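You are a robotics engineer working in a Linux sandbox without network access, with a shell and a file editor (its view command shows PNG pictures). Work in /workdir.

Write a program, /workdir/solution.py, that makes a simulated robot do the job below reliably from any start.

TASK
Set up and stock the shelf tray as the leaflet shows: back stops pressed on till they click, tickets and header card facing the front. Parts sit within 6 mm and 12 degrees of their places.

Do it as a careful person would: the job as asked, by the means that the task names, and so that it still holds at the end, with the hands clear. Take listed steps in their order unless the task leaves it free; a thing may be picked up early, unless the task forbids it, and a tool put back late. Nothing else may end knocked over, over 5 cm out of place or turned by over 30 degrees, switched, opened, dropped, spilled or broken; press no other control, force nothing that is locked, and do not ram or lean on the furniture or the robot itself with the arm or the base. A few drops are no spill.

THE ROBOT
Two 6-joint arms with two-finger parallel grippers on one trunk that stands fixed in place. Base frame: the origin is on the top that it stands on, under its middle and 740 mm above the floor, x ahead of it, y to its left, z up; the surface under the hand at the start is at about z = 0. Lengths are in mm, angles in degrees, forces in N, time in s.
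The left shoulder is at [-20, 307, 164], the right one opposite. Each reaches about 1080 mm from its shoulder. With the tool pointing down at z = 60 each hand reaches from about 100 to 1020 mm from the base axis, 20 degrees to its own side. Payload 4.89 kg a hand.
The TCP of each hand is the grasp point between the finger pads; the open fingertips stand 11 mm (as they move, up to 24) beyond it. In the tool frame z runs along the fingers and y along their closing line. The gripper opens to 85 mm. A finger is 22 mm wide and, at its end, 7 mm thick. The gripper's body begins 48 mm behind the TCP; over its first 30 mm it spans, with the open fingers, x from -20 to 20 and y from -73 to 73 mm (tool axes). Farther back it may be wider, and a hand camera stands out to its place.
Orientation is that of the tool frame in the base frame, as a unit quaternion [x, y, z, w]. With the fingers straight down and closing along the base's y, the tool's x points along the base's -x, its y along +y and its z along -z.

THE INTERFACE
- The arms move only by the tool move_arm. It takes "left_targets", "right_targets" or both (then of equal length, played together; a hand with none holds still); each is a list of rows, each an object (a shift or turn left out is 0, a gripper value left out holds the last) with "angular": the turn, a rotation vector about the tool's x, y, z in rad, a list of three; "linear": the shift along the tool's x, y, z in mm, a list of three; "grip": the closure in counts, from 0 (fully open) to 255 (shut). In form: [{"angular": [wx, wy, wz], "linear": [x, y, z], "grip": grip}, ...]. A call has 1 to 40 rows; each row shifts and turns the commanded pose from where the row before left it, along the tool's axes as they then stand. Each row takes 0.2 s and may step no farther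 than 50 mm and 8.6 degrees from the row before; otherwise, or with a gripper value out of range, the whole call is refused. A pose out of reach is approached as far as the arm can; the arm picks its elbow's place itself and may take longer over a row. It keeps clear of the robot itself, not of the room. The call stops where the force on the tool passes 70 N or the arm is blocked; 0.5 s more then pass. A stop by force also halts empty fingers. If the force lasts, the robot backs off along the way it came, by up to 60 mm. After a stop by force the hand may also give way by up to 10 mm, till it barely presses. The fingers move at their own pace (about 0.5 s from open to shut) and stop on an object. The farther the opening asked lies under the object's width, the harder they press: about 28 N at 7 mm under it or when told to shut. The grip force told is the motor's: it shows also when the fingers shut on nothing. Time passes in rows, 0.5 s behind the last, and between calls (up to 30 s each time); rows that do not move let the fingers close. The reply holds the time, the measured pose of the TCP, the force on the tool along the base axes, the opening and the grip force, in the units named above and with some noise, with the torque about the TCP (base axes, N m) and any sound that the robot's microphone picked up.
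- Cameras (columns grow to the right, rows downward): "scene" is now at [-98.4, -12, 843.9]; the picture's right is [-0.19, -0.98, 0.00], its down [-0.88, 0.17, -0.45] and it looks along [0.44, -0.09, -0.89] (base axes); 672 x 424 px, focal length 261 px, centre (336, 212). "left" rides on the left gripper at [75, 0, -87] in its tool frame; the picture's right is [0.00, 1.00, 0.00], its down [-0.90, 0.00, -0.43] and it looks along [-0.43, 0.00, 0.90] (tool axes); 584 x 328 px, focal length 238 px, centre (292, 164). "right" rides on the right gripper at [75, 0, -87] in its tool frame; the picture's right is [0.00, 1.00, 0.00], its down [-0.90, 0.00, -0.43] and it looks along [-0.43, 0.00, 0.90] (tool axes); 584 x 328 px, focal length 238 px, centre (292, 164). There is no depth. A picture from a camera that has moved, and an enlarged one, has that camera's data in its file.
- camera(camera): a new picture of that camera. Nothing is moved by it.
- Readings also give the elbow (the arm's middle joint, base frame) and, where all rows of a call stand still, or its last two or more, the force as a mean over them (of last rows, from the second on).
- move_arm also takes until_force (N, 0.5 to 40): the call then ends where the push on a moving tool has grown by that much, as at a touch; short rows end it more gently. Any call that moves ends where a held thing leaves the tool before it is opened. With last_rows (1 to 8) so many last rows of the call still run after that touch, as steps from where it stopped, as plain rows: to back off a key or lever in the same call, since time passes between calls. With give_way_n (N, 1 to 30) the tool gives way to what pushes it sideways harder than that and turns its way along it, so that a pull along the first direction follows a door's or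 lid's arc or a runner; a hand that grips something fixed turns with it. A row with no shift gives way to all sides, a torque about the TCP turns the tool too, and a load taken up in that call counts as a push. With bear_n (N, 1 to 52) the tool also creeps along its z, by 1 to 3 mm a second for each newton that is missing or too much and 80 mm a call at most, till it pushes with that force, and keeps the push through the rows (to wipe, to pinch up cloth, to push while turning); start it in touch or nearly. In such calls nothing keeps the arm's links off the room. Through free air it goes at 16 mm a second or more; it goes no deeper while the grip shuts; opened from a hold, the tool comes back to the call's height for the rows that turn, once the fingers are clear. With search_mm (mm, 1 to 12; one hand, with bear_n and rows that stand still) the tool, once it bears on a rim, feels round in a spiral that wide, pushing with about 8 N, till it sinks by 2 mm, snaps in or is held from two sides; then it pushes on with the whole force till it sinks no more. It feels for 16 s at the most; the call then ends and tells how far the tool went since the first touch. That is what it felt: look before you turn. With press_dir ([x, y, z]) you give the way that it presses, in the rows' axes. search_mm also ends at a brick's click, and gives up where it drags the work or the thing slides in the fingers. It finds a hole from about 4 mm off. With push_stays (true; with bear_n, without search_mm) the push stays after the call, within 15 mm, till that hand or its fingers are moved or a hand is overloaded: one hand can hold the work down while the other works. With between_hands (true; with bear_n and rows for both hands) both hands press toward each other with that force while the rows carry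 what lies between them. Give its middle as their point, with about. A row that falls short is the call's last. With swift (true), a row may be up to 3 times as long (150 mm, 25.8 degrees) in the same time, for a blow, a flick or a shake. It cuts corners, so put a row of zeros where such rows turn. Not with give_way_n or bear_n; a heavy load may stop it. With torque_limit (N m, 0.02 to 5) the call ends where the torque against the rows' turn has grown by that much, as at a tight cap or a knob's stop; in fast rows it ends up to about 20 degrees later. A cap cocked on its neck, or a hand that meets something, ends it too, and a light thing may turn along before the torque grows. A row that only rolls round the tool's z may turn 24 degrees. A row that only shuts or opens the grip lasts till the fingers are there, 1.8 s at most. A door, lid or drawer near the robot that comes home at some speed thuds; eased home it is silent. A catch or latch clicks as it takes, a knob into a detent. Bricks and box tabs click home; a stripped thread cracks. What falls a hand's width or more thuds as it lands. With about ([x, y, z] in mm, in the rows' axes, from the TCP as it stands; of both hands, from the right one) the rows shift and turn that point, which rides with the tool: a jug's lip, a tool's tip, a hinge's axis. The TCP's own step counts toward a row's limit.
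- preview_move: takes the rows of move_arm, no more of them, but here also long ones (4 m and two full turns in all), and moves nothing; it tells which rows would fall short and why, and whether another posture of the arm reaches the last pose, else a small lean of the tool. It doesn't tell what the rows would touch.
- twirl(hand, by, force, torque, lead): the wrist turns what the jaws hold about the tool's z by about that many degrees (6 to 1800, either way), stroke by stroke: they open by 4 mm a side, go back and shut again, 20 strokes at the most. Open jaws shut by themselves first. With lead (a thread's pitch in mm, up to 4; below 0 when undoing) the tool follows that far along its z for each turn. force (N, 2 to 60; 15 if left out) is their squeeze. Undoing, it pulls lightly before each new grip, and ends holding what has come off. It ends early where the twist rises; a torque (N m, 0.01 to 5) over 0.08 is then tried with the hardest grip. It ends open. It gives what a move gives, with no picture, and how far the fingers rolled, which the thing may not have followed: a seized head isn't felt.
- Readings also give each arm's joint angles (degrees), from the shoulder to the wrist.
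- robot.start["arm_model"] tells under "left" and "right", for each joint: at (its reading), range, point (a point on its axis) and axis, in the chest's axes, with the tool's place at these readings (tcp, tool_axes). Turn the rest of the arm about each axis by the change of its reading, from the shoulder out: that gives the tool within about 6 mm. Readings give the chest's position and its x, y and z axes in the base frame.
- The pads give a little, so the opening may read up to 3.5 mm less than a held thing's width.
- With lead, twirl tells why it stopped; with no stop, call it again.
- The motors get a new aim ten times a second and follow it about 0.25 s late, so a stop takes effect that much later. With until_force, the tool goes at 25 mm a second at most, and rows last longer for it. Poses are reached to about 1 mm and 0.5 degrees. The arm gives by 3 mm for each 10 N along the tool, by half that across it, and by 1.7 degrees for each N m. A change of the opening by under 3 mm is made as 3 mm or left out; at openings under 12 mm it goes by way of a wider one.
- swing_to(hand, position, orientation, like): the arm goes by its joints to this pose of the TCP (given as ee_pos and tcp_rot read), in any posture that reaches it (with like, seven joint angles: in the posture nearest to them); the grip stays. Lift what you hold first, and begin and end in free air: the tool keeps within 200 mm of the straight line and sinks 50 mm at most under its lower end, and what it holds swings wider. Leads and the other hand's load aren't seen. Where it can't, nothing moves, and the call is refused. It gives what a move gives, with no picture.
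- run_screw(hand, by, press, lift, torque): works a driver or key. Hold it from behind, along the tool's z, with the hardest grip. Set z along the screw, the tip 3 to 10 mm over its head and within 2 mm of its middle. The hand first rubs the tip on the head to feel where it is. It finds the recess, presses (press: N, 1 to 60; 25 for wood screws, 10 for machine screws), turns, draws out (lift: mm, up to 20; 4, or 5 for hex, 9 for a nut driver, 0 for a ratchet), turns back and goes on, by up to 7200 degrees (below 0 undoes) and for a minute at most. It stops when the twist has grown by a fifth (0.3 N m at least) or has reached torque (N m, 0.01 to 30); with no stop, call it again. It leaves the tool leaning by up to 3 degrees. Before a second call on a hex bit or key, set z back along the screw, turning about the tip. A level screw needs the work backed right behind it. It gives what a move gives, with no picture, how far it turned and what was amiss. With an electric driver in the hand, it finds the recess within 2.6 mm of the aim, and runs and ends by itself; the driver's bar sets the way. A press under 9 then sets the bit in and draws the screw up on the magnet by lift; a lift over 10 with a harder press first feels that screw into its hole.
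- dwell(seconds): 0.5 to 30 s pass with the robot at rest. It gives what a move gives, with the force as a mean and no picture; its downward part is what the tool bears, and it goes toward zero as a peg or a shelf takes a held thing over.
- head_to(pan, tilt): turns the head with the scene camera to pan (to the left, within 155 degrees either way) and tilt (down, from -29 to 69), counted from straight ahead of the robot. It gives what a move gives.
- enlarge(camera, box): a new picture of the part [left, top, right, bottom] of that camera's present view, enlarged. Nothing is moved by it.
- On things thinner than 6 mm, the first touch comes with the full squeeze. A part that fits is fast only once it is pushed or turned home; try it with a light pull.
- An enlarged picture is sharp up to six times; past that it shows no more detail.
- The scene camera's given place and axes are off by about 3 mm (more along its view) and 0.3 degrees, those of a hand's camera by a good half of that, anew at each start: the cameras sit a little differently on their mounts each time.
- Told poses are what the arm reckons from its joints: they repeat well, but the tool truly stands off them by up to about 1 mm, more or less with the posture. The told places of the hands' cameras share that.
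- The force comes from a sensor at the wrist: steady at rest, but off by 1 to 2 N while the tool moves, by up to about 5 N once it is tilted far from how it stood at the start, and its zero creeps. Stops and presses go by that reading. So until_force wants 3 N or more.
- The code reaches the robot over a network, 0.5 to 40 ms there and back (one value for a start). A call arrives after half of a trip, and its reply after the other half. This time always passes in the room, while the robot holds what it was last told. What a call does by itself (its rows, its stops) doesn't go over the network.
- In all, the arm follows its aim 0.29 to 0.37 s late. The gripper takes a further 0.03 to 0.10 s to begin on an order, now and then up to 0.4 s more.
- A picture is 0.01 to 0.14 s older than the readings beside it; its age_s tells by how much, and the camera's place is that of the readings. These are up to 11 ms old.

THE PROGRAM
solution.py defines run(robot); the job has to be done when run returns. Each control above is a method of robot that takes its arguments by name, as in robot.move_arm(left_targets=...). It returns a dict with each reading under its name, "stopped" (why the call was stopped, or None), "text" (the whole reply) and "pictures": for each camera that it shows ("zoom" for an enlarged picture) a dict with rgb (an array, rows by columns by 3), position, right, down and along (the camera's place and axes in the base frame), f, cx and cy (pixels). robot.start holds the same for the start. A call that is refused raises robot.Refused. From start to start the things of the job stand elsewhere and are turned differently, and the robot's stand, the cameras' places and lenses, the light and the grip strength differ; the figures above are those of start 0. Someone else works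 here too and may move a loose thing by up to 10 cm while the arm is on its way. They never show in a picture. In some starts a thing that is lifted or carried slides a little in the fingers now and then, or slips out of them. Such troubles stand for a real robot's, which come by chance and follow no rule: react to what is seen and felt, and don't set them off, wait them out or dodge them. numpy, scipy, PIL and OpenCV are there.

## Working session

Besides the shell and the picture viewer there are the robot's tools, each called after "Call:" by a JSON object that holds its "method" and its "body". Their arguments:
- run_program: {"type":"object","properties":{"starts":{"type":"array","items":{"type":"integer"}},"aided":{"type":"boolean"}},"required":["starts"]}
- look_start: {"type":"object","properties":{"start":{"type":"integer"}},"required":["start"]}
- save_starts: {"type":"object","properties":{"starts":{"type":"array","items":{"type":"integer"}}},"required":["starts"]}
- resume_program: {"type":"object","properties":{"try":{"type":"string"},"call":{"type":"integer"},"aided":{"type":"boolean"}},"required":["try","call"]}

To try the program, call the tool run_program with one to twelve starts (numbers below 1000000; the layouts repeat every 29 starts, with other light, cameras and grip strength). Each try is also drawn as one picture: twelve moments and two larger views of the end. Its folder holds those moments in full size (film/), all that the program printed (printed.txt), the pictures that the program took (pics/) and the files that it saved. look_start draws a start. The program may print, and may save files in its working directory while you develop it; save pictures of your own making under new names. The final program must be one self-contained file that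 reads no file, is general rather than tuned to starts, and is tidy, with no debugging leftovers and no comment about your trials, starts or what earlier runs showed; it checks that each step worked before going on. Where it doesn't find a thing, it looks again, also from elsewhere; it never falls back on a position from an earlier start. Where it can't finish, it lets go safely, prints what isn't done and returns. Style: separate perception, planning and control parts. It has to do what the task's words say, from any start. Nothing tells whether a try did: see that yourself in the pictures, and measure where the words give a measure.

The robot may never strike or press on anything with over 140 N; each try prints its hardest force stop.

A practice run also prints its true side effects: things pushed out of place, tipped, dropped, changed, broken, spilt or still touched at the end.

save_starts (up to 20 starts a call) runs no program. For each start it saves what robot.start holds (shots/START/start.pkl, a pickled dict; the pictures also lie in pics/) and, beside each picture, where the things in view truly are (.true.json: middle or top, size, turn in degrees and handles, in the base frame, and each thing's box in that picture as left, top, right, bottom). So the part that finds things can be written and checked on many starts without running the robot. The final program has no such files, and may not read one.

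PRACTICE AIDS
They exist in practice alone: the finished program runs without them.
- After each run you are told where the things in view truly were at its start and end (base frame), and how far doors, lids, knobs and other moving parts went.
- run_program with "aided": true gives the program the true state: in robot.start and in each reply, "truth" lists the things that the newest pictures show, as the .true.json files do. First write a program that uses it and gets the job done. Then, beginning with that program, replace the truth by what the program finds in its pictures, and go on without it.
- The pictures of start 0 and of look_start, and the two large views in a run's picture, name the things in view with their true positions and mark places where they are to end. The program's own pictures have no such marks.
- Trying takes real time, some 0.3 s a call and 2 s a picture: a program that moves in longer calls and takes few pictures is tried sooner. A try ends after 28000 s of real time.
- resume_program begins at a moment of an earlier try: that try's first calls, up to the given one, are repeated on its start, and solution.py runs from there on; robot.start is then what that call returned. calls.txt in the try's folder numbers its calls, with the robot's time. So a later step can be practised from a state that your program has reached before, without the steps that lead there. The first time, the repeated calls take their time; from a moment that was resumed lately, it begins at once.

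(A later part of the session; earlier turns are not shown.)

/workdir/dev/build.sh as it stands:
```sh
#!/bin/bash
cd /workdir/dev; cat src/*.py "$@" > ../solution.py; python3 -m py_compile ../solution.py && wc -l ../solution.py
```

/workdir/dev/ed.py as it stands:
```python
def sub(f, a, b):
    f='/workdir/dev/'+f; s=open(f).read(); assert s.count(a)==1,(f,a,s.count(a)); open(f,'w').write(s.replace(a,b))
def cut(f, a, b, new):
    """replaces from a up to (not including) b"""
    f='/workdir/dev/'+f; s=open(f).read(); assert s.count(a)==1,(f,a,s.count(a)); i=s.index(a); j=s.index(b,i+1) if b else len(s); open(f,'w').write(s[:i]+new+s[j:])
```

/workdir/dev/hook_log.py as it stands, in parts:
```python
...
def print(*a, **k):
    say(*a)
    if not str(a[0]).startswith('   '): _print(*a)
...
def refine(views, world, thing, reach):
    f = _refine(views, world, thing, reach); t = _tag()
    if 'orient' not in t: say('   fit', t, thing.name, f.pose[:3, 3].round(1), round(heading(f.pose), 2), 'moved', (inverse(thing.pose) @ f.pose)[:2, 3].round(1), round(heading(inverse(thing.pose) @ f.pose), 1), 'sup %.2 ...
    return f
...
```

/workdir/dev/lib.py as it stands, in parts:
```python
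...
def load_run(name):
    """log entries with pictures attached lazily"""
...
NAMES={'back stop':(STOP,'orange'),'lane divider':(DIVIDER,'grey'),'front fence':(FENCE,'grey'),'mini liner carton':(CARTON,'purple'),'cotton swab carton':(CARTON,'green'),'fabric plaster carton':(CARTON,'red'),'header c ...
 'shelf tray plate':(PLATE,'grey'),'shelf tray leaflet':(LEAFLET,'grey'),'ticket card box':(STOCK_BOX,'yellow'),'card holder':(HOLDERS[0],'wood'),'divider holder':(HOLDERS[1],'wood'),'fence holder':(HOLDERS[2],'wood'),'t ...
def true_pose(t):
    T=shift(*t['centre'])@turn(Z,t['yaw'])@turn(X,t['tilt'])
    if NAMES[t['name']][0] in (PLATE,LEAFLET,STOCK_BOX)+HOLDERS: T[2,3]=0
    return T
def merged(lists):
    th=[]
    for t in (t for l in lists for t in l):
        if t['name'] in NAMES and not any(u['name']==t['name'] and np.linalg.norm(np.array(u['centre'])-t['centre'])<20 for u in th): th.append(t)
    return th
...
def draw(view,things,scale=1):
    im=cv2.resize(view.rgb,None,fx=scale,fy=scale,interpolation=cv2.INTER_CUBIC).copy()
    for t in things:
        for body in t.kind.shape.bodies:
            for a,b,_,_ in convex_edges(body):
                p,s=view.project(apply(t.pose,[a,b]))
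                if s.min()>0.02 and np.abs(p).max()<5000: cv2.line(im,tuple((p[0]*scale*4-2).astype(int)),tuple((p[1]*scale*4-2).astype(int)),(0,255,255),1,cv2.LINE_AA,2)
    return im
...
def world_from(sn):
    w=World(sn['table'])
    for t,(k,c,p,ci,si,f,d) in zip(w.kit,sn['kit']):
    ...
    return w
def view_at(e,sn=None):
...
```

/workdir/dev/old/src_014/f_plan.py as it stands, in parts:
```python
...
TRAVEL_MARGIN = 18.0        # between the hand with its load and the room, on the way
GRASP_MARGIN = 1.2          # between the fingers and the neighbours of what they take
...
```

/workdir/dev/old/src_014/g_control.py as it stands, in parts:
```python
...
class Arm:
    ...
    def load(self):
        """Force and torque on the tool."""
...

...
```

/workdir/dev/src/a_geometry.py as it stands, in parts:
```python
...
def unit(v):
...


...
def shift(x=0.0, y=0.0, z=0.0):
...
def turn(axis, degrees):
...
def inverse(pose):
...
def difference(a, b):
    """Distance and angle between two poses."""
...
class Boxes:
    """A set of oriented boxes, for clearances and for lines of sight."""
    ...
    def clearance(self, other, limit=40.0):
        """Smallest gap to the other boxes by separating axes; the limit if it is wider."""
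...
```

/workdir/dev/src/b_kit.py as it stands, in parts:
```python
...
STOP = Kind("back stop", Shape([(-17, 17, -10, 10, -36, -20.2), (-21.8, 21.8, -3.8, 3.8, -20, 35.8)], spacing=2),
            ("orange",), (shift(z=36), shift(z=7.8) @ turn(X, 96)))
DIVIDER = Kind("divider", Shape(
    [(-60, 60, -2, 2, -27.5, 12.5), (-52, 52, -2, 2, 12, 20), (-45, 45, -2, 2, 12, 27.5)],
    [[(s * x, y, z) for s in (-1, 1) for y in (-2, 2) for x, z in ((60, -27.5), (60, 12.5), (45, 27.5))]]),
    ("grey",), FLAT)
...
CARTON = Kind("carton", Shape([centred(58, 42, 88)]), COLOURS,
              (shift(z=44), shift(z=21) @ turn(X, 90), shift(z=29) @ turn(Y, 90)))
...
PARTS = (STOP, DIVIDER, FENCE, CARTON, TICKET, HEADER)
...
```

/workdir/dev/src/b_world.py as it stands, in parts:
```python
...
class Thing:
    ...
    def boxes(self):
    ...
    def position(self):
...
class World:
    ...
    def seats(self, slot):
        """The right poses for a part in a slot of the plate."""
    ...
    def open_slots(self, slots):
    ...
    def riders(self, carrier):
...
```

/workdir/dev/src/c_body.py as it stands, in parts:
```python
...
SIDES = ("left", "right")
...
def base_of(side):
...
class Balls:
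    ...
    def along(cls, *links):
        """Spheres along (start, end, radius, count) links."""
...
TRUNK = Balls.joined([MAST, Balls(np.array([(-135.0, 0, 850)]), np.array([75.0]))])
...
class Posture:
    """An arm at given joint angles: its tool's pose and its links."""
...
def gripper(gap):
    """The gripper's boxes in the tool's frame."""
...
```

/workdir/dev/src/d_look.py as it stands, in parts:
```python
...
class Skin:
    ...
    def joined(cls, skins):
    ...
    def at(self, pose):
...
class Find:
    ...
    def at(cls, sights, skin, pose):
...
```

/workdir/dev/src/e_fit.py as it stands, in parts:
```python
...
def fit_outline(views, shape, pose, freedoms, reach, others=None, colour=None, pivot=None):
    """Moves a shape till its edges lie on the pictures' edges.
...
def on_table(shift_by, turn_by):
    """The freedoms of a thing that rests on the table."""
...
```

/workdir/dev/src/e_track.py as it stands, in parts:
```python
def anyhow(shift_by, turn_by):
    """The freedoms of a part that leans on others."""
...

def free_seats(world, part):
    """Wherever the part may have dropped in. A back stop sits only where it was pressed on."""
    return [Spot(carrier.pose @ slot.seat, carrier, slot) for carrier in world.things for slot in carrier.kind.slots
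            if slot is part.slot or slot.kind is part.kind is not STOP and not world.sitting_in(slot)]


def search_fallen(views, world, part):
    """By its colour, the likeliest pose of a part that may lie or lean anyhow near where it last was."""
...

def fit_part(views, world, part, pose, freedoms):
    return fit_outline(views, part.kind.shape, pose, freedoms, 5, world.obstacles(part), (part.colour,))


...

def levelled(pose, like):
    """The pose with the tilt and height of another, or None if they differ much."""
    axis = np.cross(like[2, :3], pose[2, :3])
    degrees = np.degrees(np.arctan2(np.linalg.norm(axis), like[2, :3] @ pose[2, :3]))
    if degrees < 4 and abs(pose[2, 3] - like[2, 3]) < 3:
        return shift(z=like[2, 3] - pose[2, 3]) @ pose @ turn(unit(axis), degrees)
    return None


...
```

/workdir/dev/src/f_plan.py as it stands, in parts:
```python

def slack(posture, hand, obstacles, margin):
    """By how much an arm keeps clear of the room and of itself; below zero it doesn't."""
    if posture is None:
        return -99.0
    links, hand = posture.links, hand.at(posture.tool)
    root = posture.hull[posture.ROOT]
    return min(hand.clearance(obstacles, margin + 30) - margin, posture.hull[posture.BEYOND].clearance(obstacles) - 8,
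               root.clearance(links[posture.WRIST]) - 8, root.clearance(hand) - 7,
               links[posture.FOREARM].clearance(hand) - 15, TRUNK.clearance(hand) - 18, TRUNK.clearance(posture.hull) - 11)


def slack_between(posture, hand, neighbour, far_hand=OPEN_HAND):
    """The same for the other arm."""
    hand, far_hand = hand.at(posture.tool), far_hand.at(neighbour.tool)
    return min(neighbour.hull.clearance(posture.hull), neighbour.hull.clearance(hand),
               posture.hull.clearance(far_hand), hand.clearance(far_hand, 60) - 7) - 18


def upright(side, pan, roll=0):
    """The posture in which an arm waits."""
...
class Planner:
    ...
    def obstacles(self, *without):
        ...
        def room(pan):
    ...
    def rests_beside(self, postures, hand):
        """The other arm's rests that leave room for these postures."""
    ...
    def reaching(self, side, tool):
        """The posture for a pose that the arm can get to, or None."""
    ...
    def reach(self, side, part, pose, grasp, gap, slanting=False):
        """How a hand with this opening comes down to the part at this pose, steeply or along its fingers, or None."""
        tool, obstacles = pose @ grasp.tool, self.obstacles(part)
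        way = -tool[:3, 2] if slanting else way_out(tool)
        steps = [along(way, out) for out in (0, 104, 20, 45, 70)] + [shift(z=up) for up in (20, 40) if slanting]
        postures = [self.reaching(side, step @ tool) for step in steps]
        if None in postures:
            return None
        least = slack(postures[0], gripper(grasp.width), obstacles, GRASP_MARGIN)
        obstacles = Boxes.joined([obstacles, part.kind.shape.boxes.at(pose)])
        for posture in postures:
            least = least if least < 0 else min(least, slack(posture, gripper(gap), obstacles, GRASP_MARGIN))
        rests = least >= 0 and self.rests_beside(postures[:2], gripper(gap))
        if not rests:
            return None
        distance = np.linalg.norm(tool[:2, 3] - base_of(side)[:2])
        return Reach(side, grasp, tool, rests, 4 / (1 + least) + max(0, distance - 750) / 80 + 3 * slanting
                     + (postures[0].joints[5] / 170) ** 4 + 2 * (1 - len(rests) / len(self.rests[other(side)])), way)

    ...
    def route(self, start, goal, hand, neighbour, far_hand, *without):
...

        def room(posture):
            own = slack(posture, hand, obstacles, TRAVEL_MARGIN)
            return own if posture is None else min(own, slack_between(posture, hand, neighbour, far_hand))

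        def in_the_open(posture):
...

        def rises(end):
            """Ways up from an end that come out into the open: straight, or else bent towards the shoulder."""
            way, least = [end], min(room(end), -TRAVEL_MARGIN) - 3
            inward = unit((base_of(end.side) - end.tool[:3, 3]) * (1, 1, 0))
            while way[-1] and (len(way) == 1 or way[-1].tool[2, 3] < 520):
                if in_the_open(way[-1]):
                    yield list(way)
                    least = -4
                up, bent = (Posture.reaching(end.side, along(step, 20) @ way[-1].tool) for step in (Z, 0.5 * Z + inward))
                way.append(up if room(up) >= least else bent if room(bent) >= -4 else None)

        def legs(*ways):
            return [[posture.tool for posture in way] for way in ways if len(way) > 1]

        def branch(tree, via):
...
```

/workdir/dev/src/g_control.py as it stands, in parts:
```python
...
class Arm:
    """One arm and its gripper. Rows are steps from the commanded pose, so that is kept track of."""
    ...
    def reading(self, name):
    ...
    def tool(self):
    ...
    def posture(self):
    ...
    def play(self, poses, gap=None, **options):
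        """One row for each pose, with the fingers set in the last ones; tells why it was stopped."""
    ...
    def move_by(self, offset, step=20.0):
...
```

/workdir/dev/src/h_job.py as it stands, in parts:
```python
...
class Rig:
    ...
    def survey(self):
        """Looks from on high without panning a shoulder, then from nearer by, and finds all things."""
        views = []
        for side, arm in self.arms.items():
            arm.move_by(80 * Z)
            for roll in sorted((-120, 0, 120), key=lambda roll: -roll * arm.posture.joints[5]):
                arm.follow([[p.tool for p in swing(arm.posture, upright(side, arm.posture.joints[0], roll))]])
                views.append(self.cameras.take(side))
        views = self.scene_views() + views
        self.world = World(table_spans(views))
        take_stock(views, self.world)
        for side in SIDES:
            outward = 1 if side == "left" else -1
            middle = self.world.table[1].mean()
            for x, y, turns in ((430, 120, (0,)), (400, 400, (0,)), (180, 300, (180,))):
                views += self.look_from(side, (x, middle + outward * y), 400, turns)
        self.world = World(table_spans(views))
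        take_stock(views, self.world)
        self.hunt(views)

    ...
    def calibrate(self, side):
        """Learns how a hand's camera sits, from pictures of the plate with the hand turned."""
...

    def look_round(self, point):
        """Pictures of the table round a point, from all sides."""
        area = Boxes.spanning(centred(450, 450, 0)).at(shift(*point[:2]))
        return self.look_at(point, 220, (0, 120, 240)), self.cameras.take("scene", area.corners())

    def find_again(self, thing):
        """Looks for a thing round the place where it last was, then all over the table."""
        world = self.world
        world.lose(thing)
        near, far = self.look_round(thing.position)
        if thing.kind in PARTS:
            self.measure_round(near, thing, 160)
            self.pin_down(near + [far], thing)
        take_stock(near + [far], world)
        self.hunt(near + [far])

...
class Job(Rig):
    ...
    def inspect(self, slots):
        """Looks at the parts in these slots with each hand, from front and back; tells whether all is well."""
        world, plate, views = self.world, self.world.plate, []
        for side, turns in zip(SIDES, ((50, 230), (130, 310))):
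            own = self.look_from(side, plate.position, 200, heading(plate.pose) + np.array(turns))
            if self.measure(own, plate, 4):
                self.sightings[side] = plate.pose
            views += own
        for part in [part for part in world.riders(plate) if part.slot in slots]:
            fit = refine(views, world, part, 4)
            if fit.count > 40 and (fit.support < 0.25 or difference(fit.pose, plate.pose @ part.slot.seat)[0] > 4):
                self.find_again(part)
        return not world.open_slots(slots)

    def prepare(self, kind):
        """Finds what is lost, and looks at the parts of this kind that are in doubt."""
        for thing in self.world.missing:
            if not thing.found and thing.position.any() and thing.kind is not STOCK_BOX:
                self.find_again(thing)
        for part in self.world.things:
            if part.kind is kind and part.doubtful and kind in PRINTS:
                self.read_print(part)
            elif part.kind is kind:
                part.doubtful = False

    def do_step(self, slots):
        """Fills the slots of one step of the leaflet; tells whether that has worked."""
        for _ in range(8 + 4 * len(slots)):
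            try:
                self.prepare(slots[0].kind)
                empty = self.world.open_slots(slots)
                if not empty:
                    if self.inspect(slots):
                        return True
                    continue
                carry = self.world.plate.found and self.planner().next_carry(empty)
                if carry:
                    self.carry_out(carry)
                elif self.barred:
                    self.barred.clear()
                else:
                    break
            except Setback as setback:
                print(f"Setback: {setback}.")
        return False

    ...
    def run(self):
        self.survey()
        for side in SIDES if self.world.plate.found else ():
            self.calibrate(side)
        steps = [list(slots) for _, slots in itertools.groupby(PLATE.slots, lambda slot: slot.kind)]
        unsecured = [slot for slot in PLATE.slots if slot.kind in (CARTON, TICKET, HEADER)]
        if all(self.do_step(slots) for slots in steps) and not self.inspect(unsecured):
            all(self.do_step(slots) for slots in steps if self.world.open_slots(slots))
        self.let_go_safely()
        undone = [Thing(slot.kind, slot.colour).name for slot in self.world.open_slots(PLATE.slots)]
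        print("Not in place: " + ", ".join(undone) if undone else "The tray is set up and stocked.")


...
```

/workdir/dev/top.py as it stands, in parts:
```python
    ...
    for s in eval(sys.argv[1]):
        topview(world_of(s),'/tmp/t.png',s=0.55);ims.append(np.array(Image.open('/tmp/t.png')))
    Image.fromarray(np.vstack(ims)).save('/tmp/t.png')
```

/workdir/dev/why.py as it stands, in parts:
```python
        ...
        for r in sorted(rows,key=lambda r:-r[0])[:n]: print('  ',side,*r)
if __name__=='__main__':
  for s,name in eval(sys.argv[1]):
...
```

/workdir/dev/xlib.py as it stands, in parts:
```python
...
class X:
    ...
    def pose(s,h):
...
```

```bash
cd /workdir/dev; cat hook_probe.py | head -30; sed -n 149,153p ../runs/028_start8/calls.txt | cut -c1-150; cat > hook_probe2.py <<'E'

def run(robot):
    rd = dict(robot.start); arm = Arm(robot, 'left', rd)
    y = arm.aim[:3, 1]; x = np.cross(y, Z)
    def show(tag):
        arm.play([arm.aim] * 3)
        F, T = np.array(arm.reading('force')) - F0, np.array(arm.reading('torque')) - T0
        print(tag, 'z %.1f' % arm.tool[2, 3], 'aim %.1f' % arm.aim[2, 3], 'F along %.1f across %.1f z %.1f' % (F @ x, F @ y, F[2]), 'Ty %.2f Tx %.2f' % (T @ y, T @ x))
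    def truth():
        r = robot.camera(camera='left')
        print([(t['centre'], t['tilt']) for t in r['truth'] if t['name'] == 'lane divider' and t['centre'][1] < 300 and t['centre'][0] < 250])
    arm.play([arm.aim] * 3); F0, T0 = np.array(arm.reading('force')), np.array(arm.reading('torque'))
    print('x', x.round(2)); truth()
    arm.move_by(-9 * Z, 3)
    for i in range(9):
        arm.move_by(-1.5 * Z, 1.5); show(i)
    truth()
    for s in (1, 1, 1, -1, -1, -1, -1, -1, -1, -1, -1):
        arm.play([shift(*(s * x * 1.0)) @ arm.aim]); show('side %d' % s)
    truth()
E
./build.sh hook_probe2.py
```

```text
def MAIN(job):
    R,L=job.arms['right'],job.arms['left'];robot=L.robot
    R.move_by(80*Z);L.move_by(80*Z)
    R.follow([[p.tool for p in swing(R.posture,upright('right',R.posture.joints[0]))]])
    R.follow([[p.tool for p in swing(R.posture,upright('right',-140))]])
    base=base_of('right')*(1,1,0);d=apply(turn(Z,63),X)
    L.follow([[L.aim,shift(*(base+d*380+Z*300))@turn(Z,0)@DOWN]],gap=56)
    for yaw,name in ((63+180,'a'),(63,'b'),(63-90,'side')):
      for z in (52,100,160,230):
        pose=lambda r:shift(*(base+d*r+Z*z))@turn(Z,yaw)@DOWN
        q=Posture.reaching('left',pose(330))
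        way=[p.tool for p in swing(L.posture,q)][::12]+[pose(330),pose(60)]
        steps=[inverse(a)@b for a,b in zip([L.aim]+way,way)]
        r=robot.preview_move(left_targets=[{"linear": s[:3, 3].tolist(), "angular": rotation_vector(s).tolist()} for s in steps])
        m=re.findall(r'row (\d+): ([^;]*); short by ([\d.]+)',r['text'])
        if not m: _print(name,z,r['text'][:300]);continue
        rad=60+float(m[-1][2]);p=Posture.reaching('left',pose(rad));o=R.posture;h=gripper(56).at(p.tool)
        dd=h.distance(o.hull.centres)-o.hull.radii;D=np.linalg.norm(p.hull.centres[:,None]-o.hull.centres,axis=2)-p.hull.radii[:,None]-o.hull.radii
        _print(name,'cam->col' if pose(0)[:3,0]@d<-.5 else '',z,len(way),m[-1][0],m[-1][1][15:],'r',rad,'hand',dd.argmin(),round(dd.min()),'hull',[int(i) for i in np.unravel_index(D.argmin(),D.shape)],round(D.min()))
149 460.1 s move_arm
150 460.2 s camera
151 463.9 s move_arm
152 468.9 s move_arm
153 469.9 s move_arm
2339 ../solution.py
```

Call:
{"method": "resume_program", "body": {"try": "028_start8", "call": 151, "aided": true}}

```text
start 8: the program ran to its end; ended at 511 s after 45 calls; force stops 0; side effects: st wall1 is still touched; picture: runs/029_start8/film.png
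truly, at the start (base frame, mm): shelf tray plate middle [267.0, 193.0, 18.0], turned -30.0 degrees; lane divider middle [418.0, 403.0, 36.0], turned 2.0 degrees; lane divider middle [416.0, 437.0, 36.0], turned 2.0 degrees; lane divider middle [415.0, 471.0, 36.0], turned 2.0 degrees; lane divider middle [413.0, 505.0, 36.0], turned 2.0 degrees; front fence middle [477.0, 164.0, 26.0], turned -86.0 degrees; header card middle [477.0, -136.0, 73.0], turned -80.0 degrees; mini liner carton middle [56.0, 104.0, 44.0], turned 90.0 degrees; purple price ticket middle [276.0, -171.0, 24.0], turned -76.0 degrees; cotton swab carton middle [102.0, -140.0, 44.0], turned 100.0 degrees; green price ticket middle [241.0, -25.0, 24.0], turned -76.0 degrees; fabric plaster carton middle [364.0, -28.0, 44.0], turned 17.0 degrees; red price ticket middle [259.0, -98.0, 24.0], turned -76.0 degrees; back stop middle [192.0, 551.0, 8.0], turned 29.0 degrees; back stop middle [306.0, 569.0, 36.0], turned -55.0 degrees; back stop middle [399.0, 601.0, 36.0], turned -64.0 degrees
truly, at the end (base frame, mm): shelf tray plate middle [266.0, 191.0, 18.0], turned -29.0 degrees; lane divider middle [392.0, 324.0, 2.0], turned 16.0 degrees; lane divider middle [173.0, 251.0, 41.0], turned 60.0 degrees; lane divider middle [415.0, 471.0, 36.0], turned 2.0 degrees; lane divider middle [413.0, 505.0, 36.0], turned 2.0 degrees; front fence middle [477.0, 164.0, 26.0], turned -86.0 degrees; header card middle [477.0, -136.0, 73.0], turned -80.0 degrees; mini liner carton middle [56.0, 104.0, 44.0], turned 90.0 degrees; purple price ticket middle [276.0, -171.0, 24.0], turned -76.0 degrees; cotton swab carton middle [102.0, -140.0, 44.0], turned 100.0 degrees; green price ticket middle [241.0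, -25.0, 24.0], turned -76.0 degrees; fabric plaster carton middle [364.0, -28.0, 44.0], turned 17.0 degrees; red price ticket middle [259.0, -98.0, 24.0], turned -76.0 degrees; back stop middle [331.0, 155.0, 48.0], turned 151.0 degrees; back stop middle [202.0, 227.0, 48.0], turned -29.0 degrees; back stop middle [266.0, 191.0, 48.0], turned -29.0 degrees
x [ 0.5   0.87 -0.  ]
[([174.0, 253.0, 64.0], 0)]
0 z 81.3 aim 81.1 F along 0.4 across 0.0 z 0.5 Ty 0.09 Tx -0.01
1 z 79.4 aim 79.5 F along 1.8 across -0.3 z 1.1 Ty 0.04 Tx -0.00
2 z 79.1 aim 78.5 F along 6.6 across 0.1 z 4.6 Ty 0.01 Tx 0.05
3 z 78.2 aim 78.0 F along 6.1 across -0.1 z 5.9 Ty 0.13 Tx 0.03
4 z 77.8 aim 77.5 F along 9.0 across 1.4 z 9.1 Ty 0.11 Tx 0.12
5 z 73.2 aim 76.8 F along 6.7 across 0.2 z 1.2 Ty -0.19 Tx -0.03
6 z 71.5 aim 72.1 F along 5.6 across -0.4 z 1.4 Ty -0.19 Tx -0.01
7 z 69.7 aim 70.2 F along 6.1 across -0.5 z 1.2 Ty -0.19 Tx -0.01
8 z 69.0 aim 68.9 F along 8.2 across -0.2 z 2.1 Ty -0.29 Tx 0.00
[([175.0, 255.0, 42.0], 0)]
side 1 z 68.5 aim 68.9 F along 3.6 across -0.1 z 0.1 Ty -0.14 Tx -0.01
side 1 z 68.3 aim 68.9 F along 1.0 across 0.1 z -0.5 Ty -0.03 Tx 0.01
side 1 z 67.9 aim 68.9 F along 0.2 across 1.5 z -0.5 Ty 0.07 Tx -0.00
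side -1 z 68.0 aim 68.9 F along 0.2 across 1.0 z -0.1 Ty 0.04 Tx 0.06
side -1 z 68.0 aim 68.9 F along 3.0 across 0.7 z -0.1 Ty -0.05 Tx -0.03
side -1 z 68.2 aim 68.9 F along 5.6 across 0.5 z 0.1 Ty -0.17 Tx -0.04
side -1 z 68.8 aim 68.9 F along 9.8 across 0.4 z 0.8 Ty -0.31 Tx -0.02
side -1 z 69.0 aim 68.9 F along 9.4 across 0.2 z 0.3 Ty -0.37 Tx -0.02
side -1 z 69.2 aim 68.9 F along 10.6 across 1.8 z 1.4 Ty -0.30 Tx 0.07
side -1 z 69.0 aim 68.9 F along 11.4 across 0.9 z 2.3 Ty -0.27 Tx 0.07
side -1 z 68.9 aim 68.9 F along 11.5 across 1.2 z 2.8 Ty -0.26 Tx 0.08
[([173.0, 251.0, 41.0], 1)]
```

```bash
cd /workdir/dev; cat > /tmp/a.py <<'E'
import sys; sys.path.insert(0,'/workdir/dev')
from lib import *
R=load_run('028_start8'); last=None
for e in R['log']:
    for t in e['truth'] or []:
        if t['name']=='lane divider' and abs(t['centre'][0]-175)<15 and abs(t['centre'][1]-254)<15:
            k=(t['centre'],t['yaw'],t['tilt'])
            if k!=last: print(e['n'],e['tag'][:40],k, [(u['centre'],u['yaw']) for u in e['truth'] if 'plate' in u['name']])
            last=k
E
python3 /tmp/a.py; sed -n 284,312p ../runs/028_start8/trace.txt | grep -v "travel<" | cut -c1-170
```

```text
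149 travel<put<carry_out ([176.0, 254.0, 130.0], 60.0, 0) [([267.0, 193.0, 18.0], -30.0)]
151 feel<touch<touch<lower<put<carry_out ([174.0, 253.0, 64.0], 60.0, 0) [([267.0, 193.0, 18.0], -30.0)]
152 feel<touch<touch<lower<put<carry_out ([173.0, 252.0, 46.0], 60.0, 6) [([267.0, 193.0, 18.0], -30.0)]
250 set_gap<take_hold<grip<pick<carry_out ([174.0, 252.0, 46.0], 60.0, 6) [([267.0, 193.0, 18.0], -30.0)]
251 move_by<pick<carry_out ([173.0, 252.0, 76.0], 60.0, 6) [([267.0, 193.0, 18.0], -30.0)]
252 travel<put<carry_out ([174.0, 251.0, 135.0], 60.0, 6) [([267.0, 193.0, 18.0], -30.0)]
254 feel<touch<touch<lower<put<carry_out ([174.0, 250.0, 69.0], 60.0, 6) [([267.0, 193.0, 18.0], -30.0)]
255 feel<touch<touch<lower<put<carry_out ([173.0, 251.0, 46.0], 60.0, 6) [([267.0, 193.0, 18.0], -30.0)]
280 feel<touch<touch<lower<put<carry_out ([173.0, 252.0, 46.0], 60.0, 6) [([267.0, 193.0, 18.0], -30.0)]
== CARRY (after #244) divider right right cost 4.2 from [176. 254.  39.] to [175.8 254.2  39.5] -120 plate grasp [-14.   0.  28.] [ 0.  0. -1.] 4.0
   fit measure<measure_round<size_up<pick<carry_out plate [267.  192.6   0. ] -30.02 moved [-1.4  0.3] -0.2 sup 0.82 916 [0.12 0.11 0.08]
   fit measure<size_up<pick<carry_out divider [175.4 256.3  39.5] -120.02 moved [-1.6 -1.3] -0.2 sup 0.35 100 [0.4  0.63 0.35]
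   presence size_up<pick<carry_out divider -1.00/0.00
#249 t720 r feel<grip<pick<carry_out [182.9, 268.6, 66.1] F[-0.3, -0.9, 0.6] T[0.13, -0.03, 0.01] g16.4/0.1  
#250 t721 r set_gap<take_hold<grip<pick<carry_out [182.9, 268.5, 66.3] F[-0.3, -0.4, 0.8] T[0.08, 0.01, 0.0] g4.1/25.9  
#251 t723 r move_by<pick<carry_out [182.7, 268.0, 96.6] F[-0.4, -0.5, 0.2] T[0.08, -0.06, -0.01] g4.1/26.1  
   fit measure<take_aim<put<carry_out plate [266.9 192.4   0. ] -30.06 moved [ 0.1 -0.2] -0.0 sup 0.81 856 [0.13 0.11 0.08]
#254 t729 r feel<touch<touch<lower<put<carry_out [183.0, 266.8, 90.1] F[-0.6, -0.3, 0.2] T[0.04, -0.08, 0.02] g4.1/26.5  
#255 t734 r feel<touch<touch<lower<put<carry_out [181.9, 266.6, 66.5] F[-0.9, -0.5, 1.4] T[0.06, -0.09, -0.01] g4.1/26.1 TOUCH26 
   short 0.4 [ 0.6 -0.9] [-0.3  0.2 -0.1]
#256 t736 r set_gap<let_go<put<carry_out [182.3, 265.7, 66.3] F[0.0, -0.2, 0.8] T[0.03, 0.02, 0.0] g14.0/0.0  
#257 t738 r move_by<put<carry_out [182.6, 266.0, 146.4] F[-0.1, -0.3, 0.1] T[0.04, 0.0, -0.02] g14.0/0.0  
   fit measure<inspect plate [267.4 191.6   0. ] -29.73 moved [ 1.  -0.5] 0.4 sup 0.74 2275 [0.11 0.1  0.07]
   fit measure<inspect plate [266.8 192.6   0. ] -30.05 moved [-1.   0.5] -0.3 sup 0.74 2294 [0.11 0.1  0.07]
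   fit inspect divider [303.2 180.7  39.5] -120.01 moved [0.5 0.4] 0.0 sup 0.39 508 [0.28 0.38 0.36]
   fit inspect divider [239.2 217.8  39.5] -120.29 moved [0.5 0.5] -0.2 sup 0.41 508 [0.28 0.37 0.34]
   fit inspect divider [173.6 252.8  39.5] -120.18 moved [ 2.2 -1. ] -0.4 sup 0.30 424 [0.36 0.53 0.36]
   fit inspect divider [368.3 144.8  39.5] 59.48 moved [ 0.8 -2.3] -0.3 sup 0.43 419 [0.3  0.43 0.34]
```

```bash
cd /workdir/dev; cat src/e_stock.py; grep -n "^def \|^class \|    def " src/d_look.py src/a_geometry.py | cut -d: -f3- | tr '\n' ';' | cut -c1-3000
```

```text
def paints_of(thing):
    return (thing.colour,) if thing.colour else thing.kind.colours


def loaded_skin(world, thing):
    """The skin of a thing together with what sits in it."""
    return Skin.joined([skin_of(one.kind, paints_of(one)).at(inverse(thing.pose) @ one.pose)
                        for one in world.riders(thing) + [thing]])


def refine(views, world, thing, reach):
    """Fits a thing that rests on the table or in a slot to the edges in the views."""
    degrees = min(12, np.degrees(2 * reach / thing.kind.shape.size[:2].max()))
    return fit_outline(views, thing.kind.shape, thing.pose, on_table(reach, degrees), 1.6 * reach,
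                       world.obstacles(thing), None if thing.kind is PLATE else (thing.colour,))


def best_views(views, thing, count):
    """The views that show the most of a thing, and the most sharply."""
    points = apply(thing.pose, thing.kind.shape.outline.points[::9])
    return sorted(views, key=lambda view: -view.lens.trust * (
        view.shows(points) / np.maximum(view.project(points)[1], 1)).sum())[:count]


def orient_plate(views, world, pose):
    """The plate's outline is the same either way round, but only one way do its dark slots fit."""
    def brightness(view, fit):
        rims = apply(fit.pose, [apply(slot.floor, (x, y, slot.rim)) for slot in PLATE.slots if slot.kind is FENCE
                                for x in range(-100, 101, 5) for y in (-4, 4)])
        return sample(view.tones, view.project(rims)[0][None]).mean()

    plates = [Thing(PLATE, "grey", pose @ turn(Z, degrees)) for degrees in (0, 180)]
    views = best_views(views, plates[0], 3)
    ways = [[refine([view], world, plate, 6) for view in views] for plate in plates]
    fits = max(ways, key=lambda fits: sum(fit.support - brightness(view, fit) for view, fit in zip(views, fits)))
    return max(fits, key=lambda fit: fit.support).pose


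def tell_colours(sights, parts):
    """Gives like parts their colours, each as often as the others."""
    def agreement(colours):
        return sum(Find.at(sights, skin_of(part.kind, (colour,)), part.pose).share
                   for part, colour in zip(parts, itertools.cycle(colours)))

    for part, colour in zip(parts, itertools.cycle(max(itertools.permutations(parts[0].kind.colours), key=agreement))):
        part.colour = colour


def take_stock(views, world):
    """Finds in the views what is missing of the things that stand on the table."""
    sights = [Sight(view, world) for view in views]
    for thing in world.missing:
        find = search(sights, loaded_skin(world, thing), thing.kind, world.table)
        if not find.sure:
            continue
        riders, seen_before = world.riders(thing), thing.position.any()
        if seen_before and thing.kind.slots:
            find.pose = min(find.pose, find.pose @ turn(Z, 180), key=lambda pose: difference(pose, thing.pose)[1])
        elif thing.kind is PLATE:
            find.pose = orient_plate(views, world, find.pose)
        world.move(thing, find.pose)
        if riders and not seen_before:
            tell_colours(sights, riders)
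        for sight, new in itertools.product(sights, [thing] + riders):
            sight.account_for(new)


def presence(views, world, thing):
    """How the colours in the views agree with a thing's standing where it is thought to."""
    sights = [Sight(view, world, [thing] + world.riders(thing)) for view in views]
    return Find.at(sights, loaded_skin(world, thing), thing.pose)
def paint_chances():;def camera_pose(picture):;def sample(image, pixels, outside=None):;def table_grid(spans, pitch, height=0.0):;class Lens:;class View:;    def __init__(self, picture, lens, blockers, arms):;    def eye(self):;    def project(self, points):;    def covers(self, pixels, margin=2):;    def shows(self, points, margin=10):;    def balance(self):;    def tones(self):;    def chroma(self):;    def member(self, colours):;    def rays(self):;    def depth_of(self, boxes):;    def robot_depth(self):;def table_spans(views):;class Skin:;    def __init__(self, groups):;    def joined(cls, skins):;    def on(cls, boxes, colours, pitch):;    def thinned(self):;    def at(self, pose):;def skin_of(kind, colours):;class Sight:;    def __init__(self, view, world, without=()):;    def account_for(self, thing):;    def evidence(self, colours):;            def whole(image):;def weigh(sights, skin, poses):;def merit(sights, skin, poses):;def climb(score, poses, freedoms, rounds=18, tries=12, keep=3):;def hot_spots(sights, colours, spans, height, size, count=14):;class Find:;    def at(cls, sights, skin, pose):;    def sure(self):;def polish(sights, skin, pose, size, turns=(0, 0, 0)):;def search(sights, skin, kind, spans, rests=None):;def unit(v):;def frame(rotation=None, position=(0, 0, 0)):;def shift(x=0.0, y=0.0, z=0.0):;def turn(axis, degrees):;def inverse(pose):;def apply(pose, points):;def rotation_vector(pose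):;def heading(pose):;def difference(a, b):;def nudge(step):;def between(a, b, share):;class Boxes:;    def __init__(self, centres, axes, halves):;    def spanning(cls, *spans):;    def joined(cls, sets):;    def __len__(self):;    def __getitem__(self, rows):;    def at(self, pose):;    def grown(self, by):;    def corners(self):;    def local(self, points):;    def distance(self, points):;    def hide(self, points, eye):;    def clearance(self, other, limit=40.0):;def convex_edges(corners):;class Outline:;    def __init__(self, bodies, spacing=3.0, lines=()):;
```

```bash
cd /workdir/dev; cat > insp.py <<'E'
from lib import *
import glob
def groups(R):
    out=[];cur=[]
    for e in R['log']:
        if 'pic' in e:
            if e['tag'].endswith('look_from<inspect'): cur.append(e)
            elif cur: out.append(cur);cur=[]
        elif cur and 'inspect' not in e['tag']: out.append(cur);cur=[]
    if cur: out.append(cur)
    return [g[i:i+4] for g in out for i in range(0,len(g),4)]
def truth_upto(R,n):
    th=[]
    for e in R['log']:
        if e['n']>n: break
        if e['truth'] and e['n']>n-9: th=merged([e['truth'],th])
    return th
def register(views,w):
    out=[]
    for v in views:
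        f=refine([v],w,w.plate,4)
        if f.support>0.3:
            v.pose=w.plate.pose@inverse(f.pose)@v.pose; out.append(v)
    return out
if __name__=='__main__':
  rows=[]
  for d in sorted(sum((glob.glob(f'/workdir/runs/{r}_start*') for r in sys.argv[1].split(',')),[])):
    name=os.path.basename(d)
    try: R=load_run(name)
    except Exception as x: continue
    for g in groups(R):
        w=world_from(g[-1]['world']); th=truth_upto(R,g[-1]['n'])
        tp=[t for t in th if 'plate' in t['name']]
        if not tp: continue
        views=register([view_at(e,g[-1]['world']) for e in g],w)
        last=max((PARTS.index(p.kind) for p in w.riders(w.plate)),default=0)
        for p in w.riders(w.plate):
            if PARTS.index(p.kind)!=last: continue
            seat=min(w.seats(p.slot),key=lambda s:difference(s,p.pose)[1]); p.pose=seat
            ts=true_pose(tp[0])@p.slot.seat
            t=min((t for t in th if NAMES[t['name']][0] is p.kind),key=lambda t:np.linalg.norm(t['centre']-ts[:3,3]),default=None)
            err=(np.linalg.norm(t['centre']-ts[:3,3]),t['tilt']) if t else (99,0)
            size=p.kind.shape.size[0]; deg=min(12,np.degrees(14/size))
            fr=on_table(5,8) if p.kind is CARTON else [(4,0,0,0,0,0),(0,0,7,0,0,0),(0,0,0,0,deg,0)]
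            f=fit_outline(views,p.kind.shape,seat,fr,12,w.obstacles(p),(p.colour,),pivot=seat)
            f0=fit_outline(views,p.kind.shape,seat,np.array(fr)/7,2,w.obstacles(p),(p.colour,),pivot=seat)
            D=inverse(seat)@f.pose
            rows.append((name,g[-1]['n'],p.kind.name,len(views),err[0],err[1],*D[:3,3],difference(seat,f.pose)[1],f.support,f0.support,f.count))
  pickle.dump(rows,open(f'/tmp/insp_{sys.argv[1]}.pkl','wb'))
E
(python3 insp.py 028 >/tmp/i1 2>&1 & python3 insp.py 024 >/tmp/i2 2>&1; wait); tail -3 /tmp/i1 /tmp/i2
cat > insp_show.py <<'E'
import pickle,sys,glob,numpy as np
rows=sum((pickle.load(open(f,'rb')) for f in glob.glob('/tmp/insp_*.pkl')),[])
for k in dict.fromkeys(r[2] for r in rows):
    ok=[r for r in rows if r[2]==k and r[4]<3.5]; A=np.array([r[6:] for r in ok])
    print(k,len(ok),'|x|,|y|,|z|,deg max',np.abs(A[:,:4]).max(0).round(1),'sup',np.percentile(A[:,4],(0,10,50)).round(2),'sup0',np.percentile(A[:,5],(0,10,50)).round(2),'count',A[:,6].min())
    for r in rows:
        if r[2]==k and (r[4]>=3.5 or np.linalg.norm(r[6:9])>2.5 or r[9]>4 or r[10]<0.3): print('   ',r[0],r[1],r[3],'true',round(r[4],1),r[5],'fit',np.round(r[6:10],1),np.round(r[10:12],2),r[12])
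E
python3 insp_show.py
```

```text
back stop 36 |x|,|y|,|z|,deg max [1.  0.  1.6 0.8] sup [0.33 0.37 0.44] sup0 [0.33 0.37 0.43] count 360.0
divider 49 |x|,|y|,|z|,deg max [2.9 0.  1.6 2.5] sup [0.37 0.39 0.43] sup0 [0.36 0.38 0.42] count 197.0
    024_start16 199 4 true 0.7 0 fit [ 2.9 -0.  -0.8  0.1] [0.37 0.36] 416
    028_start10 219 2 true 26.2 14 fit [-3.6  0.   7.8 11.1] [0.27 0.15] 281
    028_start8 230 4 true 7.9 6 fit [3.1 0.  6.  5.5] [0.46 0.27] 458
    028_start8 268 4 true 8.4 6 fit [ 4.4 -0.   5.7  5.6] [0.44 0.26] 458
fence 11 |x|,|y|,|z|,deg max [1.2 0.  1.4 0.4] sup [0.4  0.4  0.44] sup0 [0.38 0.39 0.44] count 194.0
carton 33 |x|,|y|,|z|,deg max [2.1 2.6 0.  1.6] sup [0.35 0.38 0.49] sup0 [0.34 0.38 0.47] count 390.0
    024_start27 455 4 true 2.8 0 fit [-1.9 -1.7 -0.   1.4] [0.55 0.51] 390
    028_start15 367 4 true 3.1 0 fit [ 0.3 -2.6  0.   0.1] [0.53 0.49] 396
ticket 33 |x|,|y|,|z|,deg max [2.3 0.  7.8 3.3] sup [0.37 0.44 0.49] sup0 [0.37 0.41 0.48] count 158.0
    024_start16 331 4 true 0.4 0 fit [-0.2 -0.   6.5  1. ] [0.44 0.5 ] 232
    024_start5 322 4 true 1.5 0 fit [-0.5 -0.  -5.9  0.8] [0.49 0.48] 161
    024_start5 322 4 true 1.3 0 fit [-0.5  0.  -6.3  0.7] [0.53 0.5 ] 161
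    024_start7 368 4 true 1.3 0 fit [ 0.5  0.  -7.8  0.4] [0.46 0.41] 160
    028_start15 434 4 true 0.9 0 fit [ 0.3  0.  -7.2  0.6] [0.48 0.45] 160
    028_start15 434 4 true 0.5 0 fit [-0.2  0.  -4.   3.3] [0.54 0.49] 158
    028_start15 529 4 true 0.6 0 fit [-0.2  0.  -7.   0.9] [0.51 0.48] 160
    028_start15 529 4 true 0.5 0 fit [ 0.2  0.  -2.5  0.3] [0.55 0.52] 158
    028_start15 744 4 true 0.2 0 fit [ 2.3  0.  -6.2  0.6] [0.42 0.4 ] 220
    028_start15 744 4 true 0.6 0 fit [ 0.5  0.  -6.4  2.1] [0.51 0.49] 160
    028_start27 332 4 true 1.1 0 fit [ 0.6  0.  -6.   1. ] [0.44 0.41] 161
    028_start27 332 4 true 1.8 0 fit [-0.2  0.  -6.7  2.2] [0.57 0.51] 161
    028_start27 332 4 true 1.4 0 fit [-1.4  0.  -5.2  0.9] [0.44 0.42] 222
    028_start8 425 4 true 0.9 0 fit [ 1.8  0.  -5.8  0. ] [0.41 0.39] 209
    028_start8 425 4 true 0.9 0 fit [ 0.2 -0.  -6.5  2.1] [0.48 0.45] 158
header card 16 |x|,|y|,|z|,deg max [1.  0.  8.7 0.4] sup [0.34 0.35 0.41] sup0 [0.29 0.32 0.39] count 208.0
    024_start3 400 4 true 0.4 0 fit [ 0.5  0.  -4.5  0.1] [0.4  0.38] 413
    024_start3 410 4 true 0.4 0 fit [ 0.5  0.  -4.1  0.4] [0.39 0.39] 410
    024_start7 403 4 true 1.2 0 fit [ 0.6  0.  -8.4  0.2] [0.37 0.31] 436
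    024_start7 413 4 true 1.2 0 fit [ 0.5 -0.  -5.8  0.3] [0.36 0.34] 432
    028_start12 543 2 true 1.3 0 fit [-1.   0.  -8.7  0.3] [0.43 0.29] 208
    028_start8 453 4 true 1.2 0 fit [-0.1  0.  -4.3  0. ] [0.42 0.43] 417
    028_start8 463 4 true 1.2 0 fit [-0.1  0.  -4.3  0.1] [0.42 0.43] 418tail: option used in invalid context -- 3
```

```bash
cd /workdir/dev; cat > /tmp/e.py <<'E'
import sys; sys.path.insert(0,'/workdir/dev')
from ed import *
F='src/f_plan.py'
cut(F,'def slack(posture','def slack_between','''def own_slack(posture, hand):
    """By how much an arm with its load keeps clear of itself and the trunk; below zero it doesn't."""
    links, root, hand = posture.links, posture.hull[posture.ROOT], hand.at(posture.tool)
    return min(root.clearance(links[posture.WRIST]) - 8, root.clearance(hand) - 7, links[posture.FOREARM].clearance(hand) - 15,
               TRUNK.clearance(hand) - 18, TRUNK.clearance(posture.hull) - 11)


def slack(posture, hand, obstacles, margin):
    """The same, also for the room."""
    if posture is None:
        return -99.0
    return min(hand.at(posture.tool).clearance(obstacles, max(margin, 0) + 30) - margin,
               posture.hull[posture.BEYOND].clearance(obstacles) - 8, own_slack(posture, hand))


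''')
sub(F,'''        least = slack(postures[0], gripper(grasp.width), obstacles, GRASP_MARGIN)
''','''        load = Boxes.joined([gripper(gap), part.kind.shape.boxes.at(inverse(grasp.tool))])
        least = min(slack(postures[0], gripper(grasp.width), obstacles, GRASP_MARGIN), *(own_slack(p, load) for p in postures[:2]))
''')
sub(F,"self.rests_beside(postures[:2], gripper(gap))","self.rests_beside(postures[:2], load)")
sub(F,'''        def room(posture):
            own = slack(posture, hand, obstacles, TRAVEL_MARGIN)''','''        def room(posture, margin=TRAVEL_MARGIN):
            own = slack(posture, hand, obstacles, margin)''')
cut(F,'''        def rises(end):''','''        def legs(''','''        def rises(end):
            """Ways up from an end that come out into the open: straight, or else bent towards the shoulder or from it."""
            way, margin = [end], min(hand.at(end.tool).clearance(obstacles), 0)
            least = min(room(end, margin), 0) - 3
            inward = unit((base_of(end.side) - end.tool[:3, 3]) * (1, 1, 0))
            while way[-1] and (len(way) == 1 or way[-1].tool[2, 3] < 520):
                if in_the_open(way[-1]):
                    yield list(way)
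                    margin, least = TRAVEL_MARGIN, -4
                up, *bent = (Posture.reaching(end.side, along(step, 20) @ way[-1].tool)
                             for step in (Z, 0.5 * Z + inward, 0.5 * Z - inward))
                way.append(up if room(up, margin) >= least else next((one for one in bent if room(one) >= -4), None))

''')
F='src/e_track.py'
sub(F,'''def free_seats(world''','''def in_slot(kind, shift_by):
    """The freedoms of a flat part that a slot holds upright."""
    degrees = min(12, np.degrees(2 * shift_by / kind.shape.size[0]))
    return [(shift_by, 0, 0, 0, 0, 0), (0, 0, shift_by, 0, 0, 0), (0, 0, 0, 0, degrees, 0)]


def free_seats(world''')
cut(F,'def fit_part(','def levelled(','''def fit_part(views, world, part, pose, freedoms, pivot=None, reach=5):
    return fit_outline(views, part.kind.shape, pose, freedoms, reach, world.obstacles(part), (part.colour,), pivot)


def registered(views, world):
    """The views that show the plate, each set off so that it shows it just where it is thought to be."""
    fits = [refine([view], world, world.plate, 4) for view in views]
    for view, fit in zip(views, fits):
        view.pose = world.plate.pose @ inverse(fit.pose) @ view.pose
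    return [view for view, fit in zip(views, fits) if fit.support > 0.3]


def fit_seated(views, world, part):
    """Fits a part in the tray: at its seat, unless the edges clearly show it riding up in its slot."""
    seat = min(world.seats(part.slot), key=lambda seat: difference(seat, part.pose)[1])
    if not part.slot.rim:
        return fit_part(views, world, part, seat, on_table(5, 8), reach=9)
    home = fit_part(views, world, part, seat, in_slot(part.kind, 1), seat, 2)
    raised = fit_part(views, world, part, seat @ shift(z=5), in_slot(part.kind, 6), seat, 12)
    return raised if raised.support > home.support + 0.06 and raised.pose[2, 3] > seat[2, 3] else home


def fit_lodged(views, world, part):
    """The best fit of a part that has caught with one end in its slot."""
    seat, length = part.carrier.pose @ part.slot.seat, part.kind.shape.size[0]
    starts = [seat @ shift(x, 0, up + length / 2 * abs(np.sin(np.radians(degrees)))) @ turn(Y, degrees)
              for x in (-20, -10, 0, 10, 20) for up in (0, 10) for degrees in np.linspace(-1, 1, 5) * min(2400 / length, 30)]
    return max((fit_part(views, world, part, start, in_slot(part.kind, 6), start, 12) for start in starts),
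               key=lambda fit: fit.support * fit.count)


def likely_poses(views, world, part):
    """Where a lost part may be, in a slot or anyhow; the poses that the most edges bear out come first."""
    near = [view for view in views if view.lens.trust == 1] or views
    fits = [fit_part(near, world, part, seat.pose, on_table(3, 2)) for seat in free_seats(world, part)]
    fits += [fit_lodged(near, world, part)] if part.slot and part.slot.rim else []
    fits = [fit for fit in fits if fit.support > 0.35]
    fits.append(fit_part(near, world, part, search_fallen(views, world, part), anyhow(3, 3)))
    return [fit.pose for fit in sorted(fits, key=lambda fit: -fit.support * fit.count)]


''')
F='src/h_job.py'
cut(F,'''        for part in [part for part in world.riders(plate) if part.slot in slots]:''','''    def prepare(''','''        shown = registered(views, world)
        if views and not shown:
            self.find_again(plate)
            return False
        for part in [part for part in world.riders(plate) if part.slot in slots]:
            fit = fit_seated(shown, world, part)
            if fit.count > 40 and fit.support < 0.26:
                self.find_again(part)
            elif fit.count > 40:
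                part.pose = fit.pose
        return not world.open_slots(slots)

''')
sub(F,'''                self.prepare(slots[0].kind)
''','''                self.prepare(slots[0].kind)
''')
sub(F,'''        """Finds what is lost, and looks at the parts of this kind that are in doubt."""
''','''        """Finds what is lost, calibrates what can be by now, and looks at the parts of this kind that are in doubt."""
''')
sub(F,'''        for part in self.world.things:
            if part.kind is kind and part.doubtful''','''        for side in SIDES:
            if self.world.plate.found and not self.cameras.lenses[side].error.any() and not self.arms[side].hold:
                self.calibrate(side)
        for part in self.world.things:
            if part.kind is kind and part.doubtful''')
sub(F,'''        for side in SIDES if self.world.plate.found else ():
            self.calibrate(side)
''','')
sub(F,'''                    if self.inspect(slots):
''','''                    # A back stop's click has told that it is home.
                    if slots[0].kind is STOP or self.inspect(slots):
''')
E
python3 /tmp/e.py; grep -n "class Lens" -A8 src/d_look.py; sed -n '/def clearance/,/^def /p' src/a_geometry.py; cat > /tmp/a.py <<'E'
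import sys; sys.path.insert(0,'/workdir/dev')
from insp import *
R=load_run('028_start10')
P=[e for e in R['pics'] if 'find_again' in e['tag']]
print([(e['n'],e['side'],e['tag'][:22]) for e in P][:12])
g=[e for e in P if 'look_round' in e['tag']][:4]
w=world_from(R['pics'][R['pics'].index(g[0])-1]['world']); V=[view_at(e) for e in g]
th=truth_upto(R,g[-1]['n']); print([(t['centre'],t['yaw'],t['tilt']) for t in th if 'lane div' in t['name']])
for p in w.riders(w.plate):
    if p.kind is DIVIDER:
        t=time.time(); f=fit_lodged(V[:3],w,p); print(p.position.round(),f.pose[:3,3].round(1),round(difference(f.pose,p.pose)[1]),round(f.support,2),f.count,round(time.time()-t))
E
python3 /tmp/a.py
```

```text
56:class Lens:
57-    """What has been learnt about one camera."""
58-    trust: float = 1.0
59-    error: np.ndarray = field(default_factory=lambda: np.zeros(6))      # of its mount, as a nudge
60-    gains: np.ndarray = field(default_factory=lambda: np.ones(3))
61-    table_seen: int = 0
62-
63-
64-class View:
    def clearance(self, other, limit=40.0):
        """Smallest gap to the other boxes by separating axes; the limit if it is wider."""
        if not len(self) or not len(other):
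            return limit
        out = np.maximum(np.abs(other.local(self.centres)) - other.halves[:, None], 0)
        j, i = np.nonzero(np.linalg.norm(out, axis=2) < np.linalg.norm(self.halves, axis=1) + limit)
        if not len(i):
            return limit
        a, b = self.axes[i].transpose(0, 2, 1), other.axes[j].transpose(0, 2, 1)
        crossed = np.cross(a[:, :, None], b[:, None]).reshape(-1, 9, 3)
        crossed[np.linalg.norm(crossed, axis=2) < 1e-3] = Z
        axes = np.concatenate([a, b, unit(crossed)], 1)
        gaps = (np.abs(axes @ (self.centres[i] - other.centres[j])[..., None])
                - np.abs(axes @ self.axes[i]) @ self.halves[i][..., None]
                - np.abs(axes @ other.axes[j]) @ other.halves[j][..., None])
        return min(limit, gaps.max(1).min())


def convex_edges(corners):
[(162, 'left', 'take<look_from<look_at'), (164, 'left', 'take<look_from<look_at'), (166, 'left', 'take<look_from<look_at'), (167, 'scene', 'take<look_round<find_a'), (169, 'left', 'take<look_from<look_at'), (171, 'left', 'take<look_from<look_at'), (173, 'left', 'take<look_from<look_at'), (221, 'left', 'take<look_from<look_at'), (223, 'left', 'take<look_from<look_at'), (225, 'left', 'take<look_from<look_at'), (226, 'scene', 'take<look_round<find_a'), (228, 'left', 'take<look_from<look_at')]
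[([178.0, 183.0, 36.0], 21.0, 0), ([129.0, 30.0, 40.0], -93.0, 0), ([154.0, 247.0, 36.0], 21.0, 0), ([141.0, 278.0, 36.0], 21.0, 0)]
[129.  30.  40.] [129.1  29.7  40.4] 180 0.54 357 3
```

```bash
cd /workdir/dev; cat > /tmp/a.py <<'E'
import sys; sys.path.insert(0,'/workdir/dev')
from insp import *
R=load_run('028_start10')
g=[e for e in R['pics'] if e['n'] in (221,223,225)]
w=world_from(R['pics'][R['pics'].index(g[0])-1]['world']); V=[view_at(e) for e in g]
th=truth_upto(R,g[-1]['n']); print([(t['centre'],t['yaw'],t['tilt']) for t in th if 'lane div' in t['name']])
for p in w.riders(w.plate):
    if p.kind is DIVIDER:
        t=time.time(); f=fit_lodged(V[:3],w,p); print(p.position.round(),f.pose[:3,3].round(1),f.pose[:3,2].round(2),round(f.support,2),f.count,round(time.time()-t))
        p.pose=f.pose
cv2.imwrite('/tmp/t.png',np.vstack([draw(v,[p for p in w.riders(w.plate) if p.kind is DIVIDER],1.5) for v in V[:2]])[...,::-1])
E
python3 /tmp/a.py
```

```text
[([203.0, 26.0, 40.0], -93.0, 0), ([129.0, 30.0, 40.0], -93.0, 0), ([279.0, 45.0, 53.0], 87.0, 14), ([351.0, 19.0, 40.0], -93.0, 0)]
[202.  26.  40.] [202.3  26.   39.8] [0. 0. 1.] 0.44 372 3
[128.  30.  40.] [128.3  29.9  40.6] [0. 0. 1.] 0.48 259 2
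[276.  22.  40.] [277.5  45.   52.7] [-0.01 -0.24  0.97] 0.51 455 2
[350.  19.  40.] [350.3  19.1  38.5] [-0. -0.  1.] 0.47 352 2
```

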